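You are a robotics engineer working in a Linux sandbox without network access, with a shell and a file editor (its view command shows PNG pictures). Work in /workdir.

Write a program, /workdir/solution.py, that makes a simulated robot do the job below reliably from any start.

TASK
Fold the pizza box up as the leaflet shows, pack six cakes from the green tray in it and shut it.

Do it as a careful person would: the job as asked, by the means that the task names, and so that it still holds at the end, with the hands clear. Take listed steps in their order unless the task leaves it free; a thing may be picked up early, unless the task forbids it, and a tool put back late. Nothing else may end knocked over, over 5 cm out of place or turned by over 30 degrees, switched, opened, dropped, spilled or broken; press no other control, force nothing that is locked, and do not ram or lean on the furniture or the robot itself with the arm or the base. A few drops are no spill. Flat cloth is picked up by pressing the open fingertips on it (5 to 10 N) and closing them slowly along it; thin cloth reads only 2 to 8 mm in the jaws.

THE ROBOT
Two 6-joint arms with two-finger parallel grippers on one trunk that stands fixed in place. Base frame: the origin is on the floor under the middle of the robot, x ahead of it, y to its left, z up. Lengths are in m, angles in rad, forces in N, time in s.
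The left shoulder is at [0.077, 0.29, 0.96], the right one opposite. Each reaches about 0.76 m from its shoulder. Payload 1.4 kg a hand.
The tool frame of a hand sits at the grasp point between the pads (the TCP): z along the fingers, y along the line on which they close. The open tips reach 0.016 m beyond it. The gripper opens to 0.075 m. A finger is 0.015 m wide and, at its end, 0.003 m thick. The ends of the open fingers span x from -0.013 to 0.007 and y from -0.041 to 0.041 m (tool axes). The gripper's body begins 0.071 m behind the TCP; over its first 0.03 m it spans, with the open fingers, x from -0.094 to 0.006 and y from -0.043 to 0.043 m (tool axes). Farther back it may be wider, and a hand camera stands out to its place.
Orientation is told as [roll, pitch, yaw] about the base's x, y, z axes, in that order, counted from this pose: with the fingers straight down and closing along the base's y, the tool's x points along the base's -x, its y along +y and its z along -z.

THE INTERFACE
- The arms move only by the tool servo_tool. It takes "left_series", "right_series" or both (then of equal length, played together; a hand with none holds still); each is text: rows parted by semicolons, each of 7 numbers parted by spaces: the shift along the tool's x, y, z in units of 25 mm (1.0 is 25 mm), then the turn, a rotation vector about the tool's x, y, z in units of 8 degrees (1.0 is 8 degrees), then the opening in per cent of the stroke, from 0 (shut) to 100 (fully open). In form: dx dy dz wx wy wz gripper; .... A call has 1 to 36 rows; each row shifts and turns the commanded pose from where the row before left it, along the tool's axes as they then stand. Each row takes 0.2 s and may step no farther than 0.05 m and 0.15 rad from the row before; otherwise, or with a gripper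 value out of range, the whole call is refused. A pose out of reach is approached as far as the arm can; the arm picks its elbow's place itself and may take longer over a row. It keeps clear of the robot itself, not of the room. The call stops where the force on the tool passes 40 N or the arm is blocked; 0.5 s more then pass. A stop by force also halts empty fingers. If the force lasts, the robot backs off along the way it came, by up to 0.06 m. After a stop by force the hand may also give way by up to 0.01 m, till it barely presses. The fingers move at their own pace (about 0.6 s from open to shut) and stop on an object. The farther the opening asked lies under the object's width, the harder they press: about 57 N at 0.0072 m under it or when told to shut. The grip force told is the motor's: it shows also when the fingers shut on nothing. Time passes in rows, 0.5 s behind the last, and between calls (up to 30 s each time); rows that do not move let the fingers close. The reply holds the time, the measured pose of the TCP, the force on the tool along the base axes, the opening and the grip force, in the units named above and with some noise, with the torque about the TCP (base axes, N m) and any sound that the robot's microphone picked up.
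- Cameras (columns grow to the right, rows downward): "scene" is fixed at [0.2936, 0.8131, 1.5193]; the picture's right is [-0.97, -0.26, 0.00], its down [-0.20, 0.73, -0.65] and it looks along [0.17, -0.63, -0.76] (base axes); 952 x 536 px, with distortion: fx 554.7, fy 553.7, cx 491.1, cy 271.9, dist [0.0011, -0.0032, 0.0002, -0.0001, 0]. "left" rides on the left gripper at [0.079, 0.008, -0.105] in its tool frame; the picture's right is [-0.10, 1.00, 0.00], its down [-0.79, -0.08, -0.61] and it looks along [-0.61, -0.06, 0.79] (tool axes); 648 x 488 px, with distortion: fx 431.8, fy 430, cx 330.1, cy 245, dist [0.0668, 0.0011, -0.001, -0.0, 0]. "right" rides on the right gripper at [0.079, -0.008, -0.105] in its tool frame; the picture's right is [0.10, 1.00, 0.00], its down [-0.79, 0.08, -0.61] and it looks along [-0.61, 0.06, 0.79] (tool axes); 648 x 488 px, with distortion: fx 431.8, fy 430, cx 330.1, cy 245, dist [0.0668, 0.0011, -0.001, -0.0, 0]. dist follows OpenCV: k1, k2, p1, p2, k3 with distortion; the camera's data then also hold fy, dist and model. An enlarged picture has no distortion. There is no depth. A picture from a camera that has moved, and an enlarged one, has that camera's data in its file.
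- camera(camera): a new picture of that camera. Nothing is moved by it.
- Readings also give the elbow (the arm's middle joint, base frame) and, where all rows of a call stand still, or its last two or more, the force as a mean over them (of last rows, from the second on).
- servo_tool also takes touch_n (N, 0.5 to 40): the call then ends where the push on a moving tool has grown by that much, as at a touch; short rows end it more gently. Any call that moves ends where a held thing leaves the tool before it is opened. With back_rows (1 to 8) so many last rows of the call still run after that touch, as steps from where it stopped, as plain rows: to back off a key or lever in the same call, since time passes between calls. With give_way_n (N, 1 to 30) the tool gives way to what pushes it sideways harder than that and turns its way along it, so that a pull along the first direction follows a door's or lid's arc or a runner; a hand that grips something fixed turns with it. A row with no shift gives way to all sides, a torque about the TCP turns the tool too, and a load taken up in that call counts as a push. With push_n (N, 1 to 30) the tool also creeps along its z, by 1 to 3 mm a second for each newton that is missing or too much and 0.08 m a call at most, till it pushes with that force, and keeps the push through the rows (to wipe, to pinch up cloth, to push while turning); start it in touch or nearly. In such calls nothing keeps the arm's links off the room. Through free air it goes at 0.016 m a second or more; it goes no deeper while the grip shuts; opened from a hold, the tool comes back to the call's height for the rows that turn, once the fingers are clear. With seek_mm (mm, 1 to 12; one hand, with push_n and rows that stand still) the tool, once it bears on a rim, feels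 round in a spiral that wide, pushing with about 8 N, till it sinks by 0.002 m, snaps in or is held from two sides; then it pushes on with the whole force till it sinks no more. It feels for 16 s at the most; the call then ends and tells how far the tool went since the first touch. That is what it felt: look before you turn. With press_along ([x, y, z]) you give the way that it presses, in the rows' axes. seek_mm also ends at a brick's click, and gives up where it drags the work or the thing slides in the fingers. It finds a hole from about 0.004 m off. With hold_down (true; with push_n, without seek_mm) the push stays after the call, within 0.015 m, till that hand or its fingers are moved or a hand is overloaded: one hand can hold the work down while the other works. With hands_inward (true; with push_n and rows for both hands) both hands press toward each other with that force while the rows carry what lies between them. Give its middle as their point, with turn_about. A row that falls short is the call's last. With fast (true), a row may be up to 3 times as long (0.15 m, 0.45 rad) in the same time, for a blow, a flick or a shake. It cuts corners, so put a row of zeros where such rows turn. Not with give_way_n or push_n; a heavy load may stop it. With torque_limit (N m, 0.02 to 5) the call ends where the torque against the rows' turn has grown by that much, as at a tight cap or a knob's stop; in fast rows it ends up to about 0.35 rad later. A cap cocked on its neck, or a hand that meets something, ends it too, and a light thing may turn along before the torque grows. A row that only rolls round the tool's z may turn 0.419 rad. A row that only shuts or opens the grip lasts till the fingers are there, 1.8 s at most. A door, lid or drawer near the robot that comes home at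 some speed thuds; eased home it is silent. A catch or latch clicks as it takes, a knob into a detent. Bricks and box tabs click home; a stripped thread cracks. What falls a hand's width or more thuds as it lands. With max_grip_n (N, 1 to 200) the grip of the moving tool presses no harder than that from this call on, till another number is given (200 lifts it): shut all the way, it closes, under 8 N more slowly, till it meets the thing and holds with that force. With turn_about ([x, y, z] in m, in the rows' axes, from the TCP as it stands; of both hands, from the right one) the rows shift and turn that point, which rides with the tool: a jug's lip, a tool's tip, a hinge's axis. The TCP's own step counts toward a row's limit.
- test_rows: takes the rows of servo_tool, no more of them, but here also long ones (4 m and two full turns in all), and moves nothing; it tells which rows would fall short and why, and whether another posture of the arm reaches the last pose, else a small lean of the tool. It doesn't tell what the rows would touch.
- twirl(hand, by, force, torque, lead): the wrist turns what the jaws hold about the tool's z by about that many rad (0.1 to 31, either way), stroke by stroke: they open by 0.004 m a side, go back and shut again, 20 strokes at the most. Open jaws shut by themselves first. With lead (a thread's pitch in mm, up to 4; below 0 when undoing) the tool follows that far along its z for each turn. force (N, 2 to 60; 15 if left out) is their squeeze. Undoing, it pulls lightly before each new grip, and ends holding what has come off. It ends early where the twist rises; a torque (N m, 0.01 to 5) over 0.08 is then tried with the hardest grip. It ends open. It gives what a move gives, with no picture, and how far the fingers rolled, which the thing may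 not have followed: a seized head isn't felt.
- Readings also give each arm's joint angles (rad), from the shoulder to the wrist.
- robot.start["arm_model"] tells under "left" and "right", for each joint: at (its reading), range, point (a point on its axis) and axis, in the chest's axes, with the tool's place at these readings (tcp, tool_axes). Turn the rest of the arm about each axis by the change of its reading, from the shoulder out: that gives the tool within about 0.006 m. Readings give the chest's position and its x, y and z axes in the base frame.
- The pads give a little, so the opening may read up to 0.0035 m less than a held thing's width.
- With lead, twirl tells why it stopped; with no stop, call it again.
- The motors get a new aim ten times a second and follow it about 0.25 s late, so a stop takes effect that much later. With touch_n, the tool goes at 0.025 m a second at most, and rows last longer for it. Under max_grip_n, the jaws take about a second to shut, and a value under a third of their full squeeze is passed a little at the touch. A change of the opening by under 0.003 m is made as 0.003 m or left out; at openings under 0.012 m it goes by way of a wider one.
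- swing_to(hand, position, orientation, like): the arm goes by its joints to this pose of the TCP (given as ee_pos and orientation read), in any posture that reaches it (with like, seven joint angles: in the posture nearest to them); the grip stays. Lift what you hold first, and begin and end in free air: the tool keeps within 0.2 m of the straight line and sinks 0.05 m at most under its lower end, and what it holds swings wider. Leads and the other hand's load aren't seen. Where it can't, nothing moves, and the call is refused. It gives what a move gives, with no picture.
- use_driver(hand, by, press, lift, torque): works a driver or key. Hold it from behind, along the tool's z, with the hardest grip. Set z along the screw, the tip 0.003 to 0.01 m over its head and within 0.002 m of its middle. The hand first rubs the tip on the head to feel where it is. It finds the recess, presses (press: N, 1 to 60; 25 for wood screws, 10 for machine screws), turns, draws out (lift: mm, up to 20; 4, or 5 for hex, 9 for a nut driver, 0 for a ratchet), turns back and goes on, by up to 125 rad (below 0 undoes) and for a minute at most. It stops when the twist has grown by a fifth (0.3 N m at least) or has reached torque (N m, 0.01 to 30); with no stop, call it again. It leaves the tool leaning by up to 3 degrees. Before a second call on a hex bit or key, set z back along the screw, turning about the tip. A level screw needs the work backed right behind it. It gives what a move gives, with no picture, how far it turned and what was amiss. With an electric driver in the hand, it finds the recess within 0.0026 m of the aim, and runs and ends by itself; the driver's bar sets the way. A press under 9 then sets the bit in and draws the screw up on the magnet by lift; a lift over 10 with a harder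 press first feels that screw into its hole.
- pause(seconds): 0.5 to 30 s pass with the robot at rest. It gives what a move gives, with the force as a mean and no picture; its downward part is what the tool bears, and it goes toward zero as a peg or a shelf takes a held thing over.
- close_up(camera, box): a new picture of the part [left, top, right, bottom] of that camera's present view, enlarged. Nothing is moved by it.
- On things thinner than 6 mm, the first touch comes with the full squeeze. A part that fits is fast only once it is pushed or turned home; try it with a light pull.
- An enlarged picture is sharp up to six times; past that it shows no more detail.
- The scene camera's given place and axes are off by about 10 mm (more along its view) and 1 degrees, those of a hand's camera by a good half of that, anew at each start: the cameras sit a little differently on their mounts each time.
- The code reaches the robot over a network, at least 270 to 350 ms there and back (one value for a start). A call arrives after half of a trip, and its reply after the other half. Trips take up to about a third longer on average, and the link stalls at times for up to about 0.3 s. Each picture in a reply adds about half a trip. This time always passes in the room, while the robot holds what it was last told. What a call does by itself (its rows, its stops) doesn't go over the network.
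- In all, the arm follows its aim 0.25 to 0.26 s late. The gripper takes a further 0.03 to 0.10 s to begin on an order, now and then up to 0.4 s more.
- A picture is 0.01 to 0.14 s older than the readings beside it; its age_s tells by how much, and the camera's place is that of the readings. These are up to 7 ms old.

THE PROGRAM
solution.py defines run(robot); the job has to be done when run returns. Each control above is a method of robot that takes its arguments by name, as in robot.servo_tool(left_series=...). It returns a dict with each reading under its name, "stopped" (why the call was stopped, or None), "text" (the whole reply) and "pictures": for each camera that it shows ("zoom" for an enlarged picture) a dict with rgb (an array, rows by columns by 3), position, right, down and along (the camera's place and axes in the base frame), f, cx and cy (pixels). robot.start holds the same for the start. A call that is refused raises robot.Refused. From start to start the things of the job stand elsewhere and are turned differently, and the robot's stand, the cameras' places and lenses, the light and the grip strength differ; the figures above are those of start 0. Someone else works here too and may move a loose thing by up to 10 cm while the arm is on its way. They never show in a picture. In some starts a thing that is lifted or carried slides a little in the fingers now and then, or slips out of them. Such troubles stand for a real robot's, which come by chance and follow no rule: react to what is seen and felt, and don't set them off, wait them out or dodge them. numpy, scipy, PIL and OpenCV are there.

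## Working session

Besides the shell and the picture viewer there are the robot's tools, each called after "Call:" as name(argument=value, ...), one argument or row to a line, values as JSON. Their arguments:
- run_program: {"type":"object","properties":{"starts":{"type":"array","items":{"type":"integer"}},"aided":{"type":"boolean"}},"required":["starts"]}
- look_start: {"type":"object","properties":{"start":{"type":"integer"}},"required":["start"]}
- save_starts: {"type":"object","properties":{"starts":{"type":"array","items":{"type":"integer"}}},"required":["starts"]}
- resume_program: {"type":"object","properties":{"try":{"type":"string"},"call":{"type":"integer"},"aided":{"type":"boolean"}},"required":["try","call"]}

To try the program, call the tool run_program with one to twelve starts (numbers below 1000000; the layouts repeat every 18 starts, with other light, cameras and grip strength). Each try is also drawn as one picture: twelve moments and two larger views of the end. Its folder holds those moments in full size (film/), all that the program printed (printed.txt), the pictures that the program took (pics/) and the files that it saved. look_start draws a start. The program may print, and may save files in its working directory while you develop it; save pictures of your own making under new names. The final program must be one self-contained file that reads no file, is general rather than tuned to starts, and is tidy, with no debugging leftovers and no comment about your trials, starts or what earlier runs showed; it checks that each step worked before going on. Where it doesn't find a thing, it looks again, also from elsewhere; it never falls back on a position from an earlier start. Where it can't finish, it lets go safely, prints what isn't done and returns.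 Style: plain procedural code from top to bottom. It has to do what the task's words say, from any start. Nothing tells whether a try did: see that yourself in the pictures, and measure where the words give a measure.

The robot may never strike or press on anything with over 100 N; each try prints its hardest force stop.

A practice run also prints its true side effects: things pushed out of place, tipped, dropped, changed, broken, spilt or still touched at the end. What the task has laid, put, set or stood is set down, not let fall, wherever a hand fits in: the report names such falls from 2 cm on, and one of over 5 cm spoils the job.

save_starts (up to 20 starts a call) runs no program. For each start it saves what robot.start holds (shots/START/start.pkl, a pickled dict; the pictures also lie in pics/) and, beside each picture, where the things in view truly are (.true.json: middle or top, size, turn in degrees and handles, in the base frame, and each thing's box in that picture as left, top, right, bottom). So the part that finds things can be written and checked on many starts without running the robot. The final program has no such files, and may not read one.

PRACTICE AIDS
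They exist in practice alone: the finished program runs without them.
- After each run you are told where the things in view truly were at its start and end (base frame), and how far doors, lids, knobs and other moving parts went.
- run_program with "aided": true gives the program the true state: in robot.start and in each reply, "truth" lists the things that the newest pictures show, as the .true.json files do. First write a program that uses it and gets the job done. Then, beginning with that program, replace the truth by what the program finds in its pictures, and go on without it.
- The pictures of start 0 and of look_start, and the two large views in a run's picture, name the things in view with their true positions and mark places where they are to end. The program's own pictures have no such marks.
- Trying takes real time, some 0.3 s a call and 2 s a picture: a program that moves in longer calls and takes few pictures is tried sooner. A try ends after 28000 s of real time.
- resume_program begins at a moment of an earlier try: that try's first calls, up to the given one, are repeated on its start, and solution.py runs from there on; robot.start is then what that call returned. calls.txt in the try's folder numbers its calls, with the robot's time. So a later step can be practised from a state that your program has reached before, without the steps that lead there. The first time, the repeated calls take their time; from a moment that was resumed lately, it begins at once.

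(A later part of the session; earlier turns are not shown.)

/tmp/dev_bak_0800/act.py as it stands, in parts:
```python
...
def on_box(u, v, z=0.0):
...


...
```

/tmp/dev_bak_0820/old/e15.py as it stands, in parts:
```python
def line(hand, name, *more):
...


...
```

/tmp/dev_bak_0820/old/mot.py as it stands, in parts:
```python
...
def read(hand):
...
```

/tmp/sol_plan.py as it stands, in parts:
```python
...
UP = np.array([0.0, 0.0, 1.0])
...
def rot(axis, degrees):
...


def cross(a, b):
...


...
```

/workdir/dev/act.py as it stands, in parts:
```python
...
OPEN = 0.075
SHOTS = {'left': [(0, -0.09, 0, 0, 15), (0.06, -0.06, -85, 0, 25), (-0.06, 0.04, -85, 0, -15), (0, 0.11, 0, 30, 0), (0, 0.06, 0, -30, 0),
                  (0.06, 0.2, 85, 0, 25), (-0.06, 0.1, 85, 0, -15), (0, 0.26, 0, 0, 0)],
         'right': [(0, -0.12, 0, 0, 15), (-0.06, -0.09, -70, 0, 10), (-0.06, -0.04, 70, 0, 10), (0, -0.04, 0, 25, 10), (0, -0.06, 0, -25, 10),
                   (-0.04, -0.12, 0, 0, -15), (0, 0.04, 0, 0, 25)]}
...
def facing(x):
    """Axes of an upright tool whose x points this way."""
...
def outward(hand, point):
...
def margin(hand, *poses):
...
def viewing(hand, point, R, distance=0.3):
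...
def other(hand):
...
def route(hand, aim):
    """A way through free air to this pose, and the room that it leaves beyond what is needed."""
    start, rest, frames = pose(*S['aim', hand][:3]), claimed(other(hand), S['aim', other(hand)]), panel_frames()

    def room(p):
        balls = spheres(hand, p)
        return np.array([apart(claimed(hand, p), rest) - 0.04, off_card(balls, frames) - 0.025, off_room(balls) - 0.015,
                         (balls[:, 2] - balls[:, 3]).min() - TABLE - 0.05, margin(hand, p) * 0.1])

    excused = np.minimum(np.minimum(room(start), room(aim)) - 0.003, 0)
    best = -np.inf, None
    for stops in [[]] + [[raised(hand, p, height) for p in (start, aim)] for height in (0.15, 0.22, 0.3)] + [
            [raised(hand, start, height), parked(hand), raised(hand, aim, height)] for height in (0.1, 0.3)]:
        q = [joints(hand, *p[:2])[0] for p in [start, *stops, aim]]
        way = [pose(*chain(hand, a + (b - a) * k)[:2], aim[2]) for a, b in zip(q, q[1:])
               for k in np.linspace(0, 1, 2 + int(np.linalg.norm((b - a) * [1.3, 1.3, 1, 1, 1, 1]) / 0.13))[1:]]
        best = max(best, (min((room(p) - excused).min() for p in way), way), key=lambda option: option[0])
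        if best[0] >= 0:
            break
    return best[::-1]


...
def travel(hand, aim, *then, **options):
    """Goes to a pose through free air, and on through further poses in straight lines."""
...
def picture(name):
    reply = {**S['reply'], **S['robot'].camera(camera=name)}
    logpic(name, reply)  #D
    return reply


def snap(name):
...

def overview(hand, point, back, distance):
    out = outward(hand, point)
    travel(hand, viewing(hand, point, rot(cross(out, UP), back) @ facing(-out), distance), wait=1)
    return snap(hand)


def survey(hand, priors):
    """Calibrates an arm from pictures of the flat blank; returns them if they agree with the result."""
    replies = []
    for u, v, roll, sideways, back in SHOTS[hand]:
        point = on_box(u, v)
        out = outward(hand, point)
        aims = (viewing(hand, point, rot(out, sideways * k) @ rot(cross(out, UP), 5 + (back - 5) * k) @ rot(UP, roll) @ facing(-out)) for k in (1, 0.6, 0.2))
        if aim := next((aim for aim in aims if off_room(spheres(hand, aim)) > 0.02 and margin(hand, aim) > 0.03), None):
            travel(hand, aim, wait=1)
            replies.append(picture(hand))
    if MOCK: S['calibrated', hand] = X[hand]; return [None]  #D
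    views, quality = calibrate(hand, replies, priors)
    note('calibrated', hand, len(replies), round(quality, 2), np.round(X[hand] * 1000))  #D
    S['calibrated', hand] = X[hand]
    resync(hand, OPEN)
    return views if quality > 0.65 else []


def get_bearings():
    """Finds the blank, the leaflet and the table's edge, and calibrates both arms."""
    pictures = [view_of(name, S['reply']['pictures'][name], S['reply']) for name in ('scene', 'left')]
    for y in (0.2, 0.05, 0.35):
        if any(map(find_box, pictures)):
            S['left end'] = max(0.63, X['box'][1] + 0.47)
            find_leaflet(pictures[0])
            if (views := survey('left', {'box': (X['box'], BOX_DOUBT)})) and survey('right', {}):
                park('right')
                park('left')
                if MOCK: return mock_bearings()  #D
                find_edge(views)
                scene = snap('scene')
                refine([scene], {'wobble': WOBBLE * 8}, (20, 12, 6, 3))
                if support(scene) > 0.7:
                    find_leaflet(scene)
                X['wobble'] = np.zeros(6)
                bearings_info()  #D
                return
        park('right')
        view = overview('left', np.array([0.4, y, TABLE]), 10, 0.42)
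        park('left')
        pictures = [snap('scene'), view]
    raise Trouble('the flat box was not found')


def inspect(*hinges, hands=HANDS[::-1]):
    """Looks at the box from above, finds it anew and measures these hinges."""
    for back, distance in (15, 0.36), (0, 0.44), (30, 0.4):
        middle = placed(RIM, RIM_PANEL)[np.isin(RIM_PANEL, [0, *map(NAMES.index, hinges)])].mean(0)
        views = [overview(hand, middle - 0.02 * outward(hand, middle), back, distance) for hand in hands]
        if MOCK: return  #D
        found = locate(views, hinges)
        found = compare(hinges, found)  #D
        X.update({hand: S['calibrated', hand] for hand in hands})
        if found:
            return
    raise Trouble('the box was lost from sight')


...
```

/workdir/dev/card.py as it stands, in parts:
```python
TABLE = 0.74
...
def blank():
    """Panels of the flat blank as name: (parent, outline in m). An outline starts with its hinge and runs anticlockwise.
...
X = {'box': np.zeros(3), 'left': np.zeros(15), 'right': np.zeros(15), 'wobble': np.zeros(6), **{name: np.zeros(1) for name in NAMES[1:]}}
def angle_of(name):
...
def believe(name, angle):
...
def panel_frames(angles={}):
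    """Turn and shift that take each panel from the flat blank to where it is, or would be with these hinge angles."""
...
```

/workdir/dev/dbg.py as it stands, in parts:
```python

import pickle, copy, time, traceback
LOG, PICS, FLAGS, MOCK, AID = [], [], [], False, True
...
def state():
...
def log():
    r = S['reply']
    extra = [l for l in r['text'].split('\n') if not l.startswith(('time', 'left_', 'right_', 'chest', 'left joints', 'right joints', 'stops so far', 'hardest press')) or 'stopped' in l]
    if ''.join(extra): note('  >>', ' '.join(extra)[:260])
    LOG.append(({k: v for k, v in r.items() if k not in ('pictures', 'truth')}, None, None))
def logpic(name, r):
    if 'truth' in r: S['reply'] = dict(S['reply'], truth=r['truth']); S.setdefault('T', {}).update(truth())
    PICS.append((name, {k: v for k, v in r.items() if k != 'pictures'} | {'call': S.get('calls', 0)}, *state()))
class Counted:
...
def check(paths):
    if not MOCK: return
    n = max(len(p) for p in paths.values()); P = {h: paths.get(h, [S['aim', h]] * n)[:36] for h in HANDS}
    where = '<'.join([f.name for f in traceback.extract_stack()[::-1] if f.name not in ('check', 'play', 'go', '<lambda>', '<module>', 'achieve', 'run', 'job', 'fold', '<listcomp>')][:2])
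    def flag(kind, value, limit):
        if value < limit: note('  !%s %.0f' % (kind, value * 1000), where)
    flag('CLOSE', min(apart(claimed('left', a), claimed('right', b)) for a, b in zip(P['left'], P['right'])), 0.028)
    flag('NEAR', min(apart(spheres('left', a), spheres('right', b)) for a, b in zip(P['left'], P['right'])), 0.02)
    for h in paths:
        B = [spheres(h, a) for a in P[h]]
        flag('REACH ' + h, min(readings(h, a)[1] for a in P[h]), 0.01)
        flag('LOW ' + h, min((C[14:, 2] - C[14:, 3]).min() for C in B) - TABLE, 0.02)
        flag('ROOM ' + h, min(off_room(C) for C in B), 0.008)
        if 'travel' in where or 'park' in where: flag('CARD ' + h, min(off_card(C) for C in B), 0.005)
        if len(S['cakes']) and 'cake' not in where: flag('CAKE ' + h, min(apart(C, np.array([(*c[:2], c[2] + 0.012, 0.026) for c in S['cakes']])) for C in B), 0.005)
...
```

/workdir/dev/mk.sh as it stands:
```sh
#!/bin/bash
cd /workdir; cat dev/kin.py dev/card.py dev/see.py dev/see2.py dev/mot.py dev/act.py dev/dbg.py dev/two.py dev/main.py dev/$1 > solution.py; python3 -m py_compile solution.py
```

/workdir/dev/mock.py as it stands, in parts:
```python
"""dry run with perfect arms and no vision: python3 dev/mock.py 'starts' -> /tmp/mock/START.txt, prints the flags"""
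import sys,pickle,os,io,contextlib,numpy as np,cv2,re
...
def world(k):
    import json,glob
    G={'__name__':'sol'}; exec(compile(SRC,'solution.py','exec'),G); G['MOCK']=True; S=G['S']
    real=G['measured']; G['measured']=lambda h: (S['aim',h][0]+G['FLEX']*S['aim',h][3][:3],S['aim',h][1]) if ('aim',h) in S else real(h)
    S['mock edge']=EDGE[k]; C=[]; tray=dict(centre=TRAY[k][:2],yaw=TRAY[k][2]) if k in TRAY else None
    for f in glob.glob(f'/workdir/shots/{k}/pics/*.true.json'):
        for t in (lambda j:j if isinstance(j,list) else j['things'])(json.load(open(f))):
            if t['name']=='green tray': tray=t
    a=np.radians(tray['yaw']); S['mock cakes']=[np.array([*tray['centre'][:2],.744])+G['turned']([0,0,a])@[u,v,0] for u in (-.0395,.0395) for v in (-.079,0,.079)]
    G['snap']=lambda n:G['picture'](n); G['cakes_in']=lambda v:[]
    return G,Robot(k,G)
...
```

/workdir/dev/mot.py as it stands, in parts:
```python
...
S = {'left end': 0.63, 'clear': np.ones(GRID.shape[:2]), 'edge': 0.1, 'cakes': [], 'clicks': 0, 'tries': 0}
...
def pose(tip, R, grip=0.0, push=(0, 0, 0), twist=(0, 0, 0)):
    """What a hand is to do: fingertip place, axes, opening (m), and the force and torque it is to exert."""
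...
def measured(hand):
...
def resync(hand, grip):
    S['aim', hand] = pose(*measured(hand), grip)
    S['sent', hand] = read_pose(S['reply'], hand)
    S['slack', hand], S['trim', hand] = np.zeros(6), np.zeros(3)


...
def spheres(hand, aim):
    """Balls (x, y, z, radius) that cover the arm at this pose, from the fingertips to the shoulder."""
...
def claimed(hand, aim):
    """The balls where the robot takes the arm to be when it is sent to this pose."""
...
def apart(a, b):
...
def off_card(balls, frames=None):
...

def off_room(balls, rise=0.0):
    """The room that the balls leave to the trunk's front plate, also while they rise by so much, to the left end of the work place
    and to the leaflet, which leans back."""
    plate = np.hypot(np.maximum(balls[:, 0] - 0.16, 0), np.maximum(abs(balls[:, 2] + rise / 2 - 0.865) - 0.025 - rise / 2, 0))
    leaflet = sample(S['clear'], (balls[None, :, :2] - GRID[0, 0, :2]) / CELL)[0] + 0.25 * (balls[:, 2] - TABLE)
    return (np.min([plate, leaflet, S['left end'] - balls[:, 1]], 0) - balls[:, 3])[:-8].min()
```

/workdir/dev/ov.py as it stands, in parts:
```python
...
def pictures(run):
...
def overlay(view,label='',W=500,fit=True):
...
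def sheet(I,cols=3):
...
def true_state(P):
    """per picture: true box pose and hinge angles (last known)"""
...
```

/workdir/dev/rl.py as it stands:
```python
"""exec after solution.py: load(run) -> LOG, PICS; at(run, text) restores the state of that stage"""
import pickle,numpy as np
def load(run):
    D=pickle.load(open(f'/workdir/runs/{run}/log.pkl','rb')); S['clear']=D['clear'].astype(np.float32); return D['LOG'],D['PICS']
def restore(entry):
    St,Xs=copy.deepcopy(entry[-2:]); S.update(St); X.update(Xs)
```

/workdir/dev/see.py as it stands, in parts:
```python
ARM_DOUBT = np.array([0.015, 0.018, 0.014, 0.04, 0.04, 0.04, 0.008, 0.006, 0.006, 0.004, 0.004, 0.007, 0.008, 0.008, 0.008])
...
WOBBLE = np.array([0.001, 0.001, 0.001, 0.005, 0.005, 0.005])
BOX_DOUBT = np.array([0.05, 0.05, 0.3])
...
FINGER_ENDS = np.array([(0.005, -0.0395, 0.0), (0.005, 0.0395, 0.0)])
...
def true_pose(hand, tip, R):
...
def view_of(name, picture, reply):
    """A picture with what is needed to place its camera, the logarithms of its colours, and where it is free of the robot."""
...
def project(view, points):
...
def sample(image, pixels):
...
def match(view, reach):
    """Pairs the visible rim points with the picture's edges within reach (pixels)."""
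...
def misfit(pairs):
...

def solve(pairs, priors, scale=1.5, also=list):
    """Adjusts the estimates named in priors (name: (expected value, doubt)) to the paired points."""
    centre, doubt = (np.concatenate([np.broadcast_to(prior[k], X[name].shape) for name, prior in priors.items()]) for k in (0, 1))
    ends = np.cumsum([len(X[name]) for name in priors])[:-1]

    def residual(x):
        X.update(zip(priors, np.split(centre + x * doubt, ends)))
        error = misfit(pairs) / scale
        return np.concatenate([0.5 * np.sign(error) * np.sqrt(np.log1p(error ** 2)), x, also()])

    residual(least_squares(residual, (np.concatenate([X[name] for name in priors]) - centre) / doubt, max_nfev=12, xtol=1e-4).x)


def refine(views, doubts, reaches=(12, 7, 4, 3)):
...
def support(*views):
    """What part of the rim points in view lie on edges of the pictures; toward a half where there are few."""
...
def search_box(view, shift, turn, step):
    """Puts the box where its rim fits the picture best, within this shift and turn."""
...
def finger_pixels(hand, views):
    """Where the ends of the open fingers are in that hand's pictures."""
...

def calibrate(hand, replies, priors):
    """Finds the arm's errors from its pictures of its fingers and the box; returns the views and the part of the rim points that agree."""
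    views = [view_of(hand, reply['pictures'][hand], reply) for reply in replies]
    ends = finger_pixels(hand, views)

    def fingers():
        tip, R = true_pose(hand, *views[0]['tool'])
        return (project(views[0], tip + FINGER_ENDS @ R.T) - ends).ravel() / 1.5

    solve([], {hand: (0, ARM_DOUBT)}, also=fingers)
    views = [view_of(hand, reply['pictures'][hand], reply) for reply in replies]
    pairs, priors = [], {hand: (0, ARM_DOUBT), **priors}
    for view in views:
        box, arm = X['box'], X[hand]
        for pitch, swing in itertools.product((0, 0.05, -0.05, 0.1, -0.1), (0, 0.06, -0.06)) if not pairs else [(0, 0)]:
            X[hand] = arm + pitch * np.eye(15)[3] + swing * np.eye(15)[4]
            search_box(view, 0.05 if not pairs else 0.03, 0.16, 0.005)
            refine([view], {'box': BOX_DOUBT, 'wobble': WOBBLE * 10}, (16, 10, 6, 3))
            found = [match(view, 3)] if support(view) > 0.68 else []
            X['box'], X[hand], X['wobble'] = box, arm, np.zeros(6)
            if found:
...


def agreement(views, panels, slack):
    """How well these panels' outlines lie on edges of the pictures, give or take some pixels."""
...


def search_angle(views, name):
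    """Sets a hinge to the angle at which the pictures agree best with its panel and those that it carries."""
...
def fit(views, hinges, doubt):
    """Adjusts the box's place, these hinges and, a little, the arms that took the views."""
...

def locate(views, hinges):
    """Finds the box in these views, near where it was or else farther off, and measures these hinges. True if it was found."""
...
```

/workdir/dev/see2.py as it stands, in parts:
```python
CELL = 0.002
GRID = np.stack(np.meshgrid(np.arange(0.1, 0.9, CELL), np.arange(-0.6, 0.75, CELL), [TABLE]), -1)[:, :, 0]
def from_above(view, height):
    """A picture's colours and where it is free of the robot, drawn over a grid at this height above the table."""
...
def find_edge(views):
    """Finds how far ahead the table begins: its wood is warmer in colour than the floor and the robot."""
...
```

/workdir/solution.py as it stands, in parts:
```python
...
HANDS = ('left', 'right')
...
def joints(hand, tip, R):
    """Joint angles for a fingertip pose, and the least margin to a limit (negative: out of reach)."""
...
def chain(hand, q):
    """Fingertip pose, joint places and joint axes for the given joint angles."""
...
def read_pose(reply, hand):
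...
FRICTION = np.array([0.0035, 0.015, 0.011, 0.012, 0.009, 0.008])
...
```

```bash
cd /workdir; cat > /tmp/t.py <<'E'
exec(open('/workdir/solution.py').read()); exec(open('/workdir/dev/rl.py').read())
for run in '074_start3','074_start6','074_start13':
    L,P=load(run)
    for h in HANDS:
        E=[];Sl=[];T=[];Q=[]
        for p in P:
            if p[0]!=h or p[2]['aim',h][3].any(): continue
            q=joints(h,*read_pose(p[1],h))[0]; qs=joints(h,*p[2]['sent',h])[0]
            E.append(q-qs); Sl.append(p[2]['slack',h]/FRICTION); T.append(p[1]['time']); Q.append(q)
        E,Sl=np.array(E),np.array(Sl)
        out=[]
        for j in range(6):
            A=np.c_[np.ones(len(E)),Sl[:,j]]; c=np.linalg.lstsq(A,E[:,j],rcond=None)[0]; out.append('%4.0f%4.0f(%2.0f)'%(*c*1000,np.std(E[:,j]-A@c)*1000))
        print(run[4:],h,len(E),' | '.join(out))
        if run=='074_start3' and h=='right': print(np.round(T)); print(np.round((E+Sl*FRICTION)[:,1:4].T*1000))
E
python3 /tmp/t.py
```

```text
start3 left 57    1  -4( 8) |   -9  -8(12) |    5  -8( 9) |   -8 -12( 8) |    3  -9(13) |    7 -13(35)
start3 right 58   -2  -3( 4) |  -14 -14(20) |   22  -7(23) |  -17 -15(16) |    6  -8( 8) |   -7  -6( 7)
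[  41.   45.   51.   54.   58.   61.   64.   79.   89.  110.  129.  148.  166.  185.  206.  232.  258.  285.  310.  342.  365.  398.  417.  465.  487.  535.  556.  582.  603.  629.  650.  719.  741.  810.  832.  908.  930.  999. 1019. 1081. 1100.
 1159. 1174. 1190. 1207. 1222. 1238. 1254. 1272. 1331. 1350. 1368. 1388. 1403. 1420. 1436. 1453. 1468.]
[[ -2.   3.  -6.   2.  -7.   7.   9. -18. -27. -29. -37. -42. -38. -40. -34. -32. -16. -45. -31. -44. -18. -46.  -7. -34. -20. -38. -25. -34. -20. -40. -16. -52. -13. -43. -19. -10.   2.   3.  -6.  12.  -7.   2.  -1.  -3.  -9.   5.  15.  18.  15.
   14.  17.   1.  18. -11.  20. -14.  -7.  -2.]
 [  5.   1.  14.  -3.  11.  -8.  -1.   8.  19.  31.  37.  50.  38.  45.  31.  35.  -1.  47.  25.  44.   8.  52. -33.  32.  -2.  29.   8.  17.   8.  46.   0.  70.  23.  50.   8.  12.  14.  -3.   2. -18.   5.   1.   2.  62.  61.  26.   4.  12.  -4.
   18.   3.  18.  -7.  35. -14.  80.  29.  28.]
 [ -3.  -4.  -8.  -2. -10.   5.   4. -15. -27. -14. -25. -36. -28. -33. -30. -23.  -6. -32. -20. -27. -17. -34.   6. -17. -16. -20. -13. -24. -17. -29. -20. -48. -17. -30. -18.  -5.   2.   1.   3.  13.  -0.  -0.   4. -69. -65. -17. -10. -10.   7.
  -16.  -7. -18. -12. -30. -16. -56. -31. -23.]]
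start6 left 66    2  -6(13) |  -10 -11(17) |   12 -10(19) |   -5  -9(21) |    3  -8(12) |    7 -10(29)
start6 right 68    4  -4( 5) |  -12 -15(17) |   13  -9(17) |   -6 -12(13) |   -3  -5(10) |    3  -7( 7)
start13 left 20    6  -8( 7) |    7 -11( 9) |   -1  -5( 8) |   -7  -8(10) |   -2 -10( 5) |    6  -9( 8)
start13 right 22    1  -3( 7) |   -6 -11(16) |    9  -3(18) |   -9 -10(12) |    8  -4(11) |   -0  -5( 8)
```

```bash
cd /workdir; cat > /tmp/t.py <<'E'
exec(open('/workdir/solution.py').read()); exec(open('/workdir/dev/rl.py').read())
for run in '074_start3','074_start6':
    L,P=load(run)
    for h in HANDS:
        E=[];T=[]
        for p in P:
            if p[0]!=h or p[2]['aim',h][3].any(): continue
            a,A=read_pose(p[1],h); qs=joints(h,*p[2]['sent',h])[0]-p[2]['slack',h]; b,B=chain(h,qs)[:2]
            E.append(np.r_[(a-b)*1000,Rotation.from_matrix(A@B.T).as_rotvec()*1000]); T.append(p[1]['time'])
        print(run,h); print(np.round(np.c_[T,E].T[:4,:44]).astype(int))
E
python3 /tmp/t.py; sed -n 1,14p runs/074_start3/dbg.txt | cut -c1-200
```

```text
074_start3 left
[[   6   10   13   18   23   28   32   36   89  118  129  156  166  193  206  243  258  295  310  351  365  408  417  433  474  487  503  544  556  592  603  638  650  728  741  819  832  917  930 1008 1033 1038 1049 1090]
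 [  -2   -1    0   -2   -1   -1   -1   -2    2    0    6    1    5    1    5    1    4    0    5    1    4    3    2    0    0    4    4    0    4    1    2   -3    6    0    8    1    3    0    1   -1    0   -2   -5   -2]
 [  -1    0    0    0    1    0    0   -2    0    3    4    6    6    5    2    3    2    1    4    1    2    2    4    3    0    2   -8    3    4    2    2    3    2    1    3    2    2    1    1   -1    0    2   -3   -2]
 [  -1    1    0   -3    0    0   -1   -1    3    1    1    3    2    2    7    3    5    2    6    1    6    2    0   -1    0    7    2    2    5    2    5    3    2    2    4    3    1    0   -2   -1   -1   -4   -5   -1]]
074_start3 right
[[  41   45   51   54   58   61   64   79   89  110  129  148  166  185  206  232  258  285  310  342  365  398  417  465  487  535  556  582  603  629  650  719  741  810  832  908  930  999 1019 1081 1100 1159 1174 1190]
 [  -1    0    0    1   -1   -1   -3    1    2   -1    1   -1   -1    1    2    0    2    0    0    0    1    1    4    1    5    1    1    4    2    0    4    0   -4    0    1   -2   -4    0   -2    2    0    2   -1   -2]
 [   0    1   -1    1    1    0    1    1    5   -1    1    2    3    1    3   -1    4    0    1   -2    3   -2    6   -3    7    0    5    1    4   -2    4   -1    0   -2    3    0   -4    0    1   -1   -2   -2   -1    3]
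 [   0   -2   -1    0    1   -1   -5    3   11    6   11    7   11    8    9    5    9   10    9    9    9    9   15    6   10   11   13   11    9    6   10    6    0    7    8    1   -6   -1    2    0    1   -1    0  -14]]
074_start6 left
[[  6  10  13  18  22  28  32  36  89 116 130 168 184 222 237 272 287 327 341 384 395 428 437 452 492 505 520 561 572 607 618 650 660 693 705 771 797 802 813 852 877 882 893 928]
 [ -1  -1  -1   0  -1   1   0   0  -1  -2  -4   0   2   0   0  -1   1  -3  -3   2  -1  -2  -1  -3  -4  -6   0  -2   2   0   1   1   1   1  -1  -2  -1   2  -3  -3  -4  -1 -14   5]
 [  2   1   0   1  -1   0   1  -1   0   2   0   2   0   3   1   3   1   4   0   1   2   1   1   1   1   1  -7   3   1   0  -1   0   0   2  -1   0  -1   3  -3  -4  -2   4   3   1]
 [ -2  -1   1  -2   0   1   0   0   0   2   6   2   8   2   5   1   6   1   6   2   0   0   3   1   1   7   5   2   3   1   1   1  -1   1  -1  -7  -7 -10 -11 -10  -9   2   0   2]]
074_start6 right
[[  42   45   51   54   58   61   63   79   89  107  130  158  184  211  237  262  287  318  341  373  395  419  437  483  505  552  572  598  618  641  660  685  705  762  783  844  863  919  934  955  974 1032 1051 1111]
 [   3   -2   -1    3   -3    0   -3    1    1    1   -5   -1    0   -1   -1   -2   -1   -1   -2   -1    0   -3   -1   -1   -1   -4    0   -3   -1   -2   -2   -2   -3    0   -3   -1    3   -1   -3    1    2    1    3   -2]
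 [   0   -2   -2    2    0   -1    0    0    3    2    5    2    4    0    5    0    5    1    8    1    4    0    3    4    2    0    2   -1   -3    1   -2    1   -3    0   -1   -1    2   -2   -2   -2   -1   -1    5   -3]
 [  -1   -4   -1    5   -4   -2   -3    2    8    4    6    2    8    2    8    5    7    5    8    6   10    7    9   11    5    6    8   -9   -8   -9   -6   -9   -4    0    1   -2    2    1    0    0    1   -3    1   -2]]
calibrated left 8 1.0 [  0.  -6.   4.   3. -21. -55.   0.   0.   3.  -0.  -4.   0. -10.  -4.  -4.]
calibrated right 7 0.99 [-12.   9. -19. -22. -14. -33. -16.  -1.   3.  -3.  -6.   4.  -2.   6.   0.]
bearings box [428. 182.   6.] edge 0.228 gauge [-7. -4. -0.]
  cakes 6 of 6 [(-1, -3), (-1, -3), (-1, -2), (-2, -3), (-2, -3), (-1, -3)] in []
=== bring [395. 220.  19.] 0.093 -> 0.011 try 0 t=79 call 35 real 71 cpu 11
plan left [0.0] m0.74 | hold [-40 -20] lean15 m0.28 apart97 card17 F-14
  look 0.94 [86, 110] err [ 1.   0.2 -0.4] [-0.4  0.2  1.3] [ 0.9 -0.7 -0.3]
dragged to [395. 220.  19.] t=102 box 400,223,12/0  | [-95 196   5] d[23  4  2] r[ 0 -5  0] F[ 5 -1  8] g0 | [-78  21   2] d[-8  0 -1] r[-1  1  1] F[-1 -5  8] g0
locate () [0.93]
  seen [397. 218.  11.] err [ 4.5 -0.5 -0.5] 
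=== bring [395. 220.  19.] 0.038 -> 0.011 try 0 t=118 call 52 real 105 cpu 13
plan left [0.0] m0.78 | hold [-40 -20] lean28 m0.28 apart86 card21 F-13
  look 0.92 [82, 162] err [ 2.9 -0.2 -0.6] [ 0.7 -0.5  0.7] [ 2.2 -0.3  0.1]
dragged to [395. 220.  19.] t=141  | [-38 159   5] d[31  5  2] r[ 1 -7  0] F[7 2 7] g0 | [-38 -23   5] d[-1  1  2] r[0 0 1] F[1 1 7] g0
```

```bash
cd /workdir; cat dev/ov.py; cat dev/sheet.py; ls runs/074_start6/pics | head -5; ls runs/074_start6/pics | wc -l
```

```text
"""offline helpers: pictures of a run with the logged state"""
import sys,pickle,glob,json
exec(open('/workdir/solution.py').read())
def pictures(run):
    run=sorted(glob.glob('/workdir/runs/%s*'%run))[0]; D=pickle.load(open(run+'/log.pkl','rb'))
    F=[f for f in sorted(glob.glob(run+'/pics/*.png'),key=lambda f:int(f.split('/')[-1].split('_')[0])) if not f.split('/')[-1].startswith('000')]
    F=F[-len(D['PICS']):]; out=[]
    for f,(name,r,St,Xs) in zip(F,D['PICS']):
        c={k:np.array(v) if isinstance(v,list) else v for k,v in json.load(open(f.replace('.png','.json'))).items()}; c['rgb']=cv2.imread(f)[:,:,::-1].copy()
        out.append((name,dict(r,pictures={name:c}),St,Xs,f))
    return out
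def overlay(view,label='',W=500,fit=True):
    im=np.ascontiguousarray(view['rgb'][:,:,::-1]).copy(); im=np.clip(im*np.clip(130/np.median(im),0.8,2.5),0,255).astype(np.uint8); im[view['open']==0]=im[view['open']==0]*0.75
    _,_,px,n,fl=visible_rim(view)
    s=edge_strength(view,px,n,fl,np.arange(-2,2.1,1)).max(1) if len(px) else []
    for p,k in zip(px,s):
        if abs(p).max()<3000: cv2.circle(im,(int(p[0]*8),int(p[1]*8)),12,(0,255,0) if k>0.28 else (0,0,255),-1,cv2.LINE_AA,3)
    im=cv2.resize(im,(W,W*im.shape[0]//im.shape[1]),interpolation=cv2.INTER_AREA); cv2.putText(im,label,(5,18),0,.55,(255,255,0),2); return im
def sheet(I,cols=3):
    H=max(i.shape[0] for i in I); I=[cv2.copyMakeBorder(i,0,H-i.shape[0],0,0,0) for i in I]
    while len(I)%cols: I.append(I[0]*0)
    cv2.imwrite('/tmp/a.png',np.vstack([np.hstack(I[k:k+cols]) for k in range(0,len(I),cols)]))

def true_state(P):
    """per picture: true box pose and hinge angles (last known)"""
    A={}; b=None; out=[]
    for name,r,St,Xs,f in P:
        S['reply']=r; T=truth(); fresh={n:float(t['now']) for n,t in T.items() if n in X and 'now' in t}; A.update(fresh)
        if 'pizza box' in T: b=np.array([*T['pizza box']['centre'][:2],(np.radians(T['pizza box']['yaw'])+1.57)%np.pi-1.57])
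        out.append((b,dict(A),fresh))
    return out
import cv2,numpy as np,glob,sys
run=sorted(glob.glob('/workdir/runs/%s*'%(sys.argv[1] if sys.argv[1]!='l' else '')))[-1]
pat=sys.argv[2] if len(sys.argv)>2 else 'zoom'
F=[f for f in sorted(glob.glob(run+'/pics/*.png'),key=lambda f:int(f.split('/')[-1].split('_')[0])) if any(p in f.split('/')[-1] for p in pat.split(','))]
if len(sys.argv)>3: F=eval('F['+sys.argv[3]+']') if ':' in sys.argv[3] else [F[int(i)] for i in sys.argv[3].split(',')]
cols=int(sys.argv[4]) if len(sys.argv)>4 else 3
W=int(sys.argv[5]) if len(sys.argv)>5 else 1500//cols
I=[]
for f in F:
    im=cv2.imread(f); im=cv2.resize(im,(W,int(im.shape[0]*W/im.shape[1])),interpolation=cv2.INTER_AREA)
    cv2.putText(im,f.split('/')[-1][:-4],(5,18),0,.55,(0,0,255),2); I.append(im)
H=max(i.shape[0] for i in I); I=[cv2.copyMakeBorder(i,0,H-i.shape[0],0,0,0) for i in I]
while len(I)%cols: I.append(I[0]*0)
cv2.imwrite('/tmp/a.png',np.vstack([np.hstack(I[k:k+cols]) for k in range(0,len(I),cols)])); print(run,len(F))
000_left.json
000_left.png
000_right.json
000_right.png
000_scene.json
284
```

```bash
cd /workdir; cat > /tmp/t.py <<'E'
exec(open('/workdir/dev/ov.py').read())
P=pictures('074_start6'); TS=true_state(P); I=[]
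for t0,t1,hinges in (1250,1274,('far wing','lid')),(1330,1358,('lid flap','back wall','lid')):
    K=[k for k,p in enumerate(P) if t0<p[1]['time']<t1]; K=K[-2:]
    St,Xs=P[K[-1]][2:4]; S.update(St); X.update(copy.deepcopy(Xs))
    V=[view_of(P[k][0],P[k][1]['pictures'][P[k][0]],P[k][1]) for k in K]
    print([(n,round(angle_of(n))) for n in hinges],TS[K[-1]][1])
    locate(V,hinges); print([(n,round(angle_of(n))) for n in hinges])
    I+=[overlay(v,v['name'],640) for v in V]
    n=hinges[0]; a0=angle_of(n)
    for v in V:
        sc=[]
        for a in range(30,115,5): believe(n,a); sc.append(round(agreement([v],[n],3),1))
        print([float(s) for s in sc])
sheet(I,2)
E
python3 /tmp/t.py; rm -f dbg.txt
```

```text
[('far wing', 90), ('lid', 37)] {'front wall': 89.7, 'near side': 88.9, 'near front ear': 89.6, 'wall top': 78.4, 'inner wall': 102.0, 'back wall': 29.2, 'near back ear': 90.4, 'far side': 88.7, 'far back ear': 82.6, 'far front ear': 89.6, 'lid': 40.5, 'far wing': 91.6, 'near wing': 93.4, 'lid flap': -1.3}
[('far wing', 83), ('lid', 37)]
[4.6, 6.9, 8.4, 9.8, 11.4, 12.8, 13.6, 14.2, 14.6, 15.5, 16.0, 15.9, 13.2, 11.2, 9.5, 5.7, 4.6]
[-3.2, -2.4, -4.5, -2.0, -0.1, -0.6, 0.3, -0.1, -2.2, -2.4, -1.0, 0.6, 1.0, 0.2, -1.9, -2.0, -2.0]
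[('lid flap', 67), ('back wall', 31), ('lid', 37)] {'front wall': 89.6, 'near side': 88.8, 'near front ear': 89.6, 'wall top': 77.6, 'inner wall': 101.4, 'back wall': 19.3, 'near back ear': 90.3, 'far side': 88.7, 'far back ear': 82.3, 'far front ear': 89.8, 'lid': 40.7, 'far wing': 91.5, 'near wing': 93.3, 'lid flap': 63.3}
[('lid flap', 45), ('back wall', 20), ('lid', 40)]
[8.3, 10.1, 14.1, 14.7, 15.3, 10.2, 14.1, 15.7, 15.6, 6.3, 7.4, 10.9, 10.5, 11.4, 12.1, 6.7, 4.4]
[7.9, 8.5, 10.6, 21.9, 17.2, 8.0, 6.8, 12.3, 16.2, 14.6, 10.2, 9.9, 9.8, 9.9, 9.8, 9.8, 9.3]
```

View /tmp/a.png

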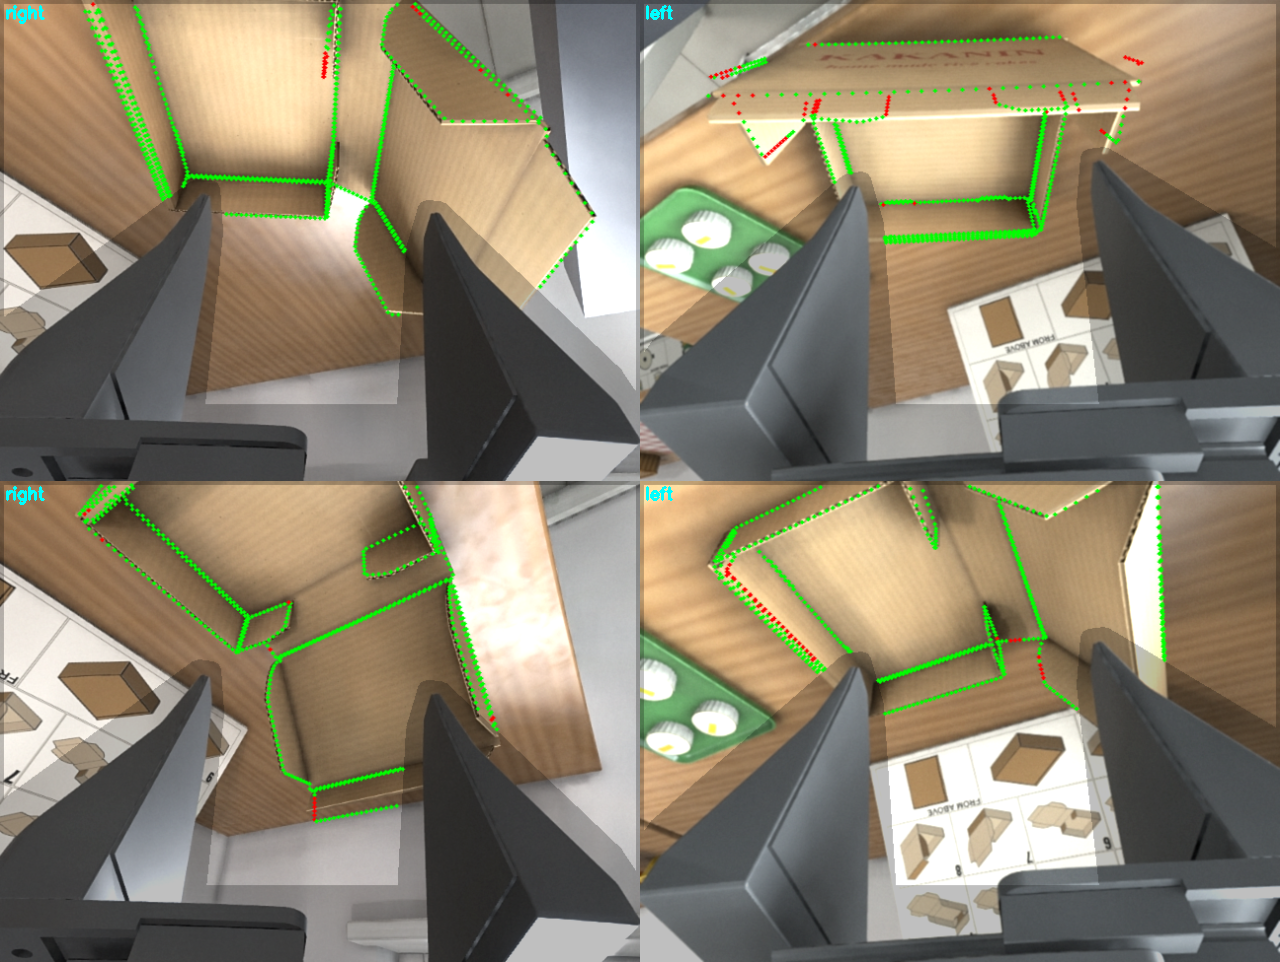

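```bash
cd /workdir; python3 - <<'E'
import re
def sub(f,a,b,n=1):
    s=open(f).read(); assert s.count(a)>=1,(f,a); open(f,'w').write(s.replace(a,b) if n==0 else s.replace(a,b,n))
# calibration: joint solve
s=open('dev/see.py').read()
a=s.index('def calibrate('); b=s.index('def agreement(')
s=s[:a]+'''def finger_misfit(ends):
    """How far the ends of the fingers, given as (view, pixels) for each hand, are seen from where they should be."""
    poses = ((view, pixels, *true_pose(view['name'], *view['tool'])) for view, pixels in ends)
    return np.ravel([project(view, tip + FINGER_ENDS @ R.T) - pixels for view, pixels, tip, R in poses]) / 1.5


def calibrate(hand, replies, pairs, ends):
    """Adds an arm's pictures of its fingers and of the box to the evidence and solves for the arms' errors and the box's place.
    Returns the views, if they agree with the result."""
    views = [view_of(hand, reply['pictures'][hand], reply) for reply in replies]
    ends.append((views[0], finger_pixels(hand, views)))
    solve([], {hand: (0, ARM_DOUBT)}, ends=ends[-1:])
    views = [view_of(hand, reply['pictures'][hand], reply) for reply in replies]
    own, priors = [], {hand: (0, ARM_DOUBT), **({} if pairs else {'box': (X['box'], BOX_DOUBT)})}
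    for view in views:
        box, arm = X['box'], X[hand]
        for pitch, swing in itertools.product((0, 0.05, -0.05, 0.1, -0.1), (0, 0.06, -0.06)) if not own else [(0, 0)]:
            X[hand] = arm + pitch * np.eye(15)[3] + swing * np.eye(15)[4]
            search_box(view, 0.05 if not own else 0.03, 0.16, 0.005)
            refine([view], {'box': BOX_DOUBT, 'wobble': WOBBLE * 10}, (16, 10, 6, 3))
            found = [match(view, 3)] if support(view) > 0.68 else []
            X['box'], X[hand], X['wobble'] = box, arm, np.zeros(6)
            if found:
                own += found
                solve(own, priors, 20, ends[-1:])
                break
    pairs += own
    solve(pairs, {'box': (X['box'], BOX_DOUBT), **{view['name']: (0, ARM_DOUBT) for view, _ in ends}}, 3, ends)
    note('calibrated', hand, len(replies), len(own), round(np.mean(abs(misfit(own)) < 5), 2), np.round(X[hand] * 1000))  #D
    return views if own and np.mean(abs(misfit(own)) < 5) * len(own) > 0.65 * len(views) else []


'''+s[b:]
s=s.replace("def solve(pairs, priors, scale=1.5, also=list):","def solve(pairs, priors, scale=1.5, ends=()):")
s=s.replace("    ends = np.cumsum([len(X[name]) for name in priors])[:-1]","    cuts = np.cumsum([len(X[name]) for name in priors])[:-1]").replace("np.split(centre + x * doubt, ends)","np.split(centre + x * doubt, cuts)").replace("x, also()])","x, finger_misfit(ends)])")
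s=s.replace('"""Adjusts the estimates named in priors (name: (expected value, doubt)) to the paired points."""','"""Adjusts the estimates named in priors (name: (expected value, doubt)) to the paired points and the ends of the fingers."""')
a=s.index('def locate(')
s=s[:a]+'''def locate(views, hinges, guesses):
    """Finds the box in these views, near where it was or else farther off, and measures these hinges, starting from each guess
    at further ones. True if it was found."""
    before, fits = dict(X), []
    for search, view in itertools.product([(0.024, 0.12, 0.004), (0.14, 0.7, 0.007)], views):
        for guess in guesses:
            X.update(before, **{name: np.array([angle], float) for name, angle in guess.items()})
            search_box(view, *search)
            for name in hinges:
                search_angle(views, name)
            fit(views, [*hinges, *guess], BOX_DOUBT)
            fits.append((support(*views), dict(X)))
        part, estimates = max(fits, key=lambda option: option[0])
        if part > (0.7 if len(fits) < len(views) * len(guesses) else 0.58):
            break
    X.update(estimates if part > 0.42 else before)
    note('locate', hinges, np.round([part for part, _ in fits], 2))  #D
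    return part > 0.42
'''
open('dev/see.py','w').write(s)

sub('dev/mot.py',"""    S['slack', hand], S['trim', hand] = np.zeros(6), np.zeros(3)
""","""    S['slack', hand], S['trim', hand], S['unsure', hand] = np.zeros(6), np.zeros(3), 1.0


def take_stock(hand, reply):
    \"\"\"Rows are steps from the commanded pose, which a stop changes; an arm at rest in free air shows where that pose now is.\"\"\"
    sent, read = (joints(hand, *p)[0] for p in (S['sent', hand], read_pose(reply, hand)))
    (a, A), (b, B) = S['sent', hand], chain(hand, sent + S['unsure', hand] * (read + S['slack', hand] - sent))[:2]
    S['sent', hand], S['unsure', hand] = (b, B), max(0.2, S['unsure', hand] / 2)
""".replace("(a, A), (b, B) = S['sent', hand], chain","S['sent', hand] = chain").replace("S['sent', hand], S['unsure', hand] = (b, B), max","S['unsure', hand] = max"))
s=open('dev/mot.py').read()
a=s.index('def off_room(')
s=s[:a]+'''def off_room(balls, rise=0.0):
    """The room that the balls leave to the trunk's plate, also while they rise by so much, to the arms' mounts on it,
    to the left end of the work place and to the leaflet, which leans back."""
    x, y, z, radius = balls[:-8].T
    plate = np.hypot(np.maximum(x - 0.164, 0), np.maximum(abs(z + rise / 2 - 0.825) - 0.035 - rise / 2, 0))
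    mounts = np.linalg.norm([x - 0.06, abs(y) - 0.3, np.maximum(z - 0.96, 0)], axis=0) - 0.064
    leaflet = sample(S['clear'], (balls[None, :-8, :2] - GRID[0, 0, :2]) / CELL)[0] + 0.25 * (z - TABLE)
    return min((np.minimum(plate, mounts) - np.maximum(radius, 0.02)).min(), (np.minimum(leaflet, S['left end'] - y) - radius).min())


def taken(hand, aim):
    """The balls of an arm at this pose, together with those of the pose that it is sent to for it."""
    return np.vstack([claimed(hand, aim), spheres(hand, aim)])


def leeway(hand, aim, rise=0.0):
    return min(off_room(spheres(hand, aim), rise), off_room(claimed(hand, aim)))
'''
open('dev/mot.py','w').write(s)

sub('dev/act.py',"pose(*S['aim', hand][:3]), claimed(other(hand), S['aim', other(hand)]), panel_frames()","pose(*S['aim', hand][:3]), taken(other(hand), S['aim', other(hand)]), panel_frames()")
sub('dev/act.py',"""        balls = spheres(hand, p)
        return np.array([apart(claimed(hand, p), rest) - 0.04, off_card(balls, frames) - 0.025, off_room(balls) - 0.015,""","""        balls, told = spheres(hand, p), claimed(hand, p)
        return np.array([apart(told, rest) - 0.04, off_card(balls, frames) - 0.025, min(off_room(balls), off_room(told)) - 0.015,""")
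sub('dev/act.py',"""    logpic(name, reply)  #D
""","""    logpic(name, reply)  #D
    if name in HANDS:
        take_stock(name, reply)
""")
s=open('dev/act.py').read()
a=s.index('def overview('); b=s.index('def get_bearings(')
s=s[:a]+'''def overview(hand, point, back, distance):
    """A picture of this point from above, taken from as far aside as an arm that holds the box asks for."""
    out, rest = outward(hand, point), S['aim', other(hand)]
    aims = [viewing(hand, point + [0, aside, 0], rot(out, -300 * aside) @ rot(cross(out, UP), back) @ facing(-out), distance) for aside in (0, 0.03, 0.06, 0.09, 0.12)]
    travel(hand, max(aims, key=lambda aim: min(apart(taken(hand, aim), taken(other(hand), rest)), 0.05) * rest[3].any()), wait=1)
    return snap(hand)


def survey(hand, pairs, ends):
    """Calibrates an arm from pictures of the flat blank."""
    replies = []
    for u, v, roll, sideways, back in SHOTS[hand]:
        point = on_box(u, v)
        out = outward(hand, point)
        aims = (viewing(hand, point, rot(out, sideways * k) @ rot(cross(out, UP), 5 + (back - 5) * k) @ rot(UP, roll) @ facing(-out)) for k in (1, 0.6, 0.2))
        if aim := next((aim for aim in aims if leeway(hand, aim) > 0.02 and margin(hand, aim) > 0.03), None):
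            travel(hand, aim, wait=1)
            replies.append(picture(hand))
    views = calibrate(hand, replies, pairs, ends)
    for hand in HANDS:
        S['calibrated', hand], S['aim', hand] = X[hand], pose(*measured(hand), OPEN)
    return views


'''+s[b:]
s=s.replace("""            if (views := survey('left', {'box': (X['box'], BOX_DOUBT)})) and survey('right', {}):""","""            pairs, ends = [], []
            if (views := survey('left', pairs, ends)) and survey('right', pairs, ends):""")
s=s.replace("def inspect(*hinges, hands=HANDS[::-1]):","def inspect(*hinges, hands=HANDS[::-1], guesses=({},)):").replace("locate(views, hinges)","locate(views, hinges, guesses)")
open('dev/act.py','w').write(s)
sub('dev/dbg.py',"""    PICS.append((name, {k: v for k, v in r.items() if k != 'pictures'} | {'call': S.get('calls', 0)}, *state()))""","""    f = sys._getframe(); by = {}
    while f: by[f.f_code.co_name] = {k: f.f_locals[k] for k in ('hinges', 'guesses') if k in f.f_locals}; f = f.f_back
    PICS.append((name, {k: v for k, v in r.items() if k != 'pictures'} | {'call': S.get('calls', 0), 'by': by}, *state()))""")
sub('dev/dbg.py',"import pickle, copy,","import sys, pickle, copy,")
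sub('dev/dbg.py',"if k not in ('pictures', 'truth')}, None, None))","if k not in ('pictures', 'truth')} | {'call': -S.get('calls', 0), 'aims': [S['aim', h] for h in HANDS], 'sent': [S['sent', h] for h in HANDS], 'X': dict(X)}, None, None))")
sub('dev/dbg.py',"min(off_room(C) for C in B), 0.008)","min(leeway(h, a) for a in P[h]), 0.008)")
sub('dev/dbg.py',"if 'travel' in where or 'park' in where: flag('CARD '","if ('travel' in where or 'park' in where) and not P[h][-1][3].any(): flag('CARD '")
sub('dev/mock.py',"G['cakes_in']=lambda v:[]","G['cakes_in']=lambda v:[]; G['calibrate']=lambda *a:[None]; G['take_stock']=lambda *a:0")
sub('dev/mock.py',"TRAY={","TRAY={12:(.4,-.15,0),")
E
sh dev/mk.sh full.py; cat > /tmp/t.py <<'E'
exec(open('/workdir/dev/ov.py').read())
from multiprocessing import Pool
note=lambda *a:0
def one(run):
    P=pictures(run); TS=true_state(P)
    X.update(copy.deepcopy(P[0][3])); S.update(P[0][2]); pairs=[];ends=[]; out=[]
    for h in HANDS:
        R=[]
        for p in P[len(ends) and n:]:
            if p[0]!=h: break
            R.append(p[1])
        n=len(R); R=R[:len(SHOTS[h])]
        v=calibrate(h,R,pairs,ends); out.append((len(v),np.round((X['box']-TS[n][0])*[1000,1000,57.3]).tolist()))
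    return run,out,round(np.mean(abs(misfit(pairs))<5),2),np.round(X['left'][:9]*1000),np.round(X['right'][:9]*1000)
runs=[r.split('/')[-1] for r in glob.glob('/workdir/runs/073*')][:5]+['074_start3','074_start6','074_start13']
for r in Pool(2).imap(one,runs): print(*r,flush=True)
E
OMP_NUM_THREADS=1 python3 /tmp/t.py 2>&1 | tail -12
```

```text
073_start16 [(8, [-16.0, 3.0, 0.0]), (7, [-13.0, 6.0, 1.0])] 0.99 [  6.  -5.   8.  38.  33. -28.   2.   0.   4.] [ -2.  15. -23.  43.   1.  26.  -2.  -0.   2.]
073_start0 [(8, [-16.0, 12.0, 1.0]), (7, [-16.0, 11.0, 1.0])] 0.99 [ -3. -19.  -5.  59.  57.  52.  -0.  -0.  -6.] [  3.   6. -21.  33.  45. -43.   0.   0.   1.]
073_start8 [(8, [-11.0, -5.0, -1.0]), (7, [-3.0, -1.0, 0.0])] 1.0 [ 11.   1.   2.  20. -24.   3.   8.  -0.   3.] [  6.  -9.  -7. -38. -19. -46.  -8.   0.  -2.]
073_start15 [(8, [13.0, 11.0, 1.0]), (7, [1.0, 1.0, 0.0])] 0.96 [-10.   2. -14. -58.  47.   2. -12.  -6.   3.] [-16.  -2.   6.  79. -30. -20.  13.   6.  -4.]
073_start17 [(8, [-4.0, -4.0, -0.0]), (7, [-0.0, -1.0, 0.0])] 0.99 [  8.  -8.   7.  -9. -28.  -7.   3.   1.   3.] [ -1.   9. -17. -12. -24. -17.  -3.  -1.   1.]
074_start3 [(8, [-7.0, -5.0, -0.0]), (7, [-1.0, 0.0, 0.0])] 0.99 [ 12.  -6.   4.   3. -21. -56.   5.   0.   3.] [ -1.  10. -18. -24. -14. -35.  -5.  -0.   4.]
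074_start6 [(8, [18.0, -4.0, -0.0]), (7, [7.0, -8.0, -1.0])] 0.99 [-11.   3. -22. -68. -22. -21.  -9.   1.   2.] [ -8.  -7.  -3.  24. -34.   1.   9.  -1.  -1.]
074_start13 [(8, [-3.0, -3.0, -0.0]), (7, [-7.0, -3.0, -1.0])] 0.99 [ -1.  -6.   6. -17. -23.  10.  -3.  -0.   4.] [ -6.   9.   0.  40. -26. -58.   3.   0.   3.]
```

```bash
cd /workdir; ls -d runs/073* | tr '\n' ' '; cat > /tmp/t.py <<'E'
exec(open('/workdir/dev/ov.py').read())
note=lambda *a:0
I=[]
for run in '073_start1/','073_start15','073_start8','073_start4/':
    try: P=pictures(run)
    except Exception as e: continue
    TS=true_state(P); X.update(copy.deepcopy(P[0][3])); S.update(P[0][2]); pairs=[];ends=[]
    V=calibrate('left',[p[1] for p in P[:8] if p[0]=='left'],pairs,ends)
    find_edge(V); tot=0;n=1e-6
    for v in V:
        l,f=from_above(v,0); tot=tot+np.exp(l)*f[...,None]; n=n+f[...,None]
    im=np.clip(tot/n*1.2,0,255).astype(np.uint8)[:,:,::-1].copy()
    cv2.line(im,(int((S['edge']-.1)/CELL),0),(int((S['edge']-.1)/CELL),700),(0,0,255),1)
    im=im[200:,:300][::-1].copy(); cv2.putText(im,'%s %.3f'%(run[4:],S['edge']),(5,18),0,.55,(255,255,0),2); I.append(im)
sheet(I,4)
E
python3 /tmp/t.py; cat /tmp/mock/1.txt | head -24 | cut -c1-150
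```

```text
runs/073_start0 runs/073_start1 runs/073_start11 runs/073_start14 runs/073_start15 runs/073_start16 runs/073_start17 runs/073_start2 runs/073_start4 runs/073_start7 runs/073_start8 runs/073_start9 === folding the near side try 0 t=71 call 34 real 5 cpu 5
plan left [0.015, 1.0, -24.0, -1.0] m0.00 | hold [-119  -10] lean28 m0.27 apart119 card17 F-11
  !REACH left -63 feel_table<catch_edge
  !REACH left -61 feel_table<catch_edge
  !REACH left -33 catch_edge<break_side
  !REACH left 0 catch_edge<break_side
  !REACH left -78 break_side<one
broken r254
  !REACH left -78 let_go<break_side
  !REACH left 0 let_go<break_side
=== folding the far side try 0 t=116 call 50 real 7 cpu 8
plan right [-0.045, 1.0, -36.0, -1.0] m-0.04 | hold [119 -10] lean28 m0.30 apart65 card21 F-13
  !REACH right -43 catch_edge<break_side
  !REACH right 0 break_side<one
broken r254
=== folding the near side try 0 t=163 call 67 real 9 cpu 9
plan right [-0.045, 1.0, -42.0] m-0.10 | hold [ 55 -10] lean21 m0.24 apart66 card18 F-18
  !LOW right 15 feel_table<raise_flap
  !REACH right -102 raise_flap<fold_side
  !LOW right 16 raise_flap<fold_side
  !REACH right -102 raise_flap<fold_side
  !REACH right -102 raise_flap<fold_side
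  !REACH right -102 raise_flap<fold_side
  !REACH right -102 raise_flap<fold_side
```

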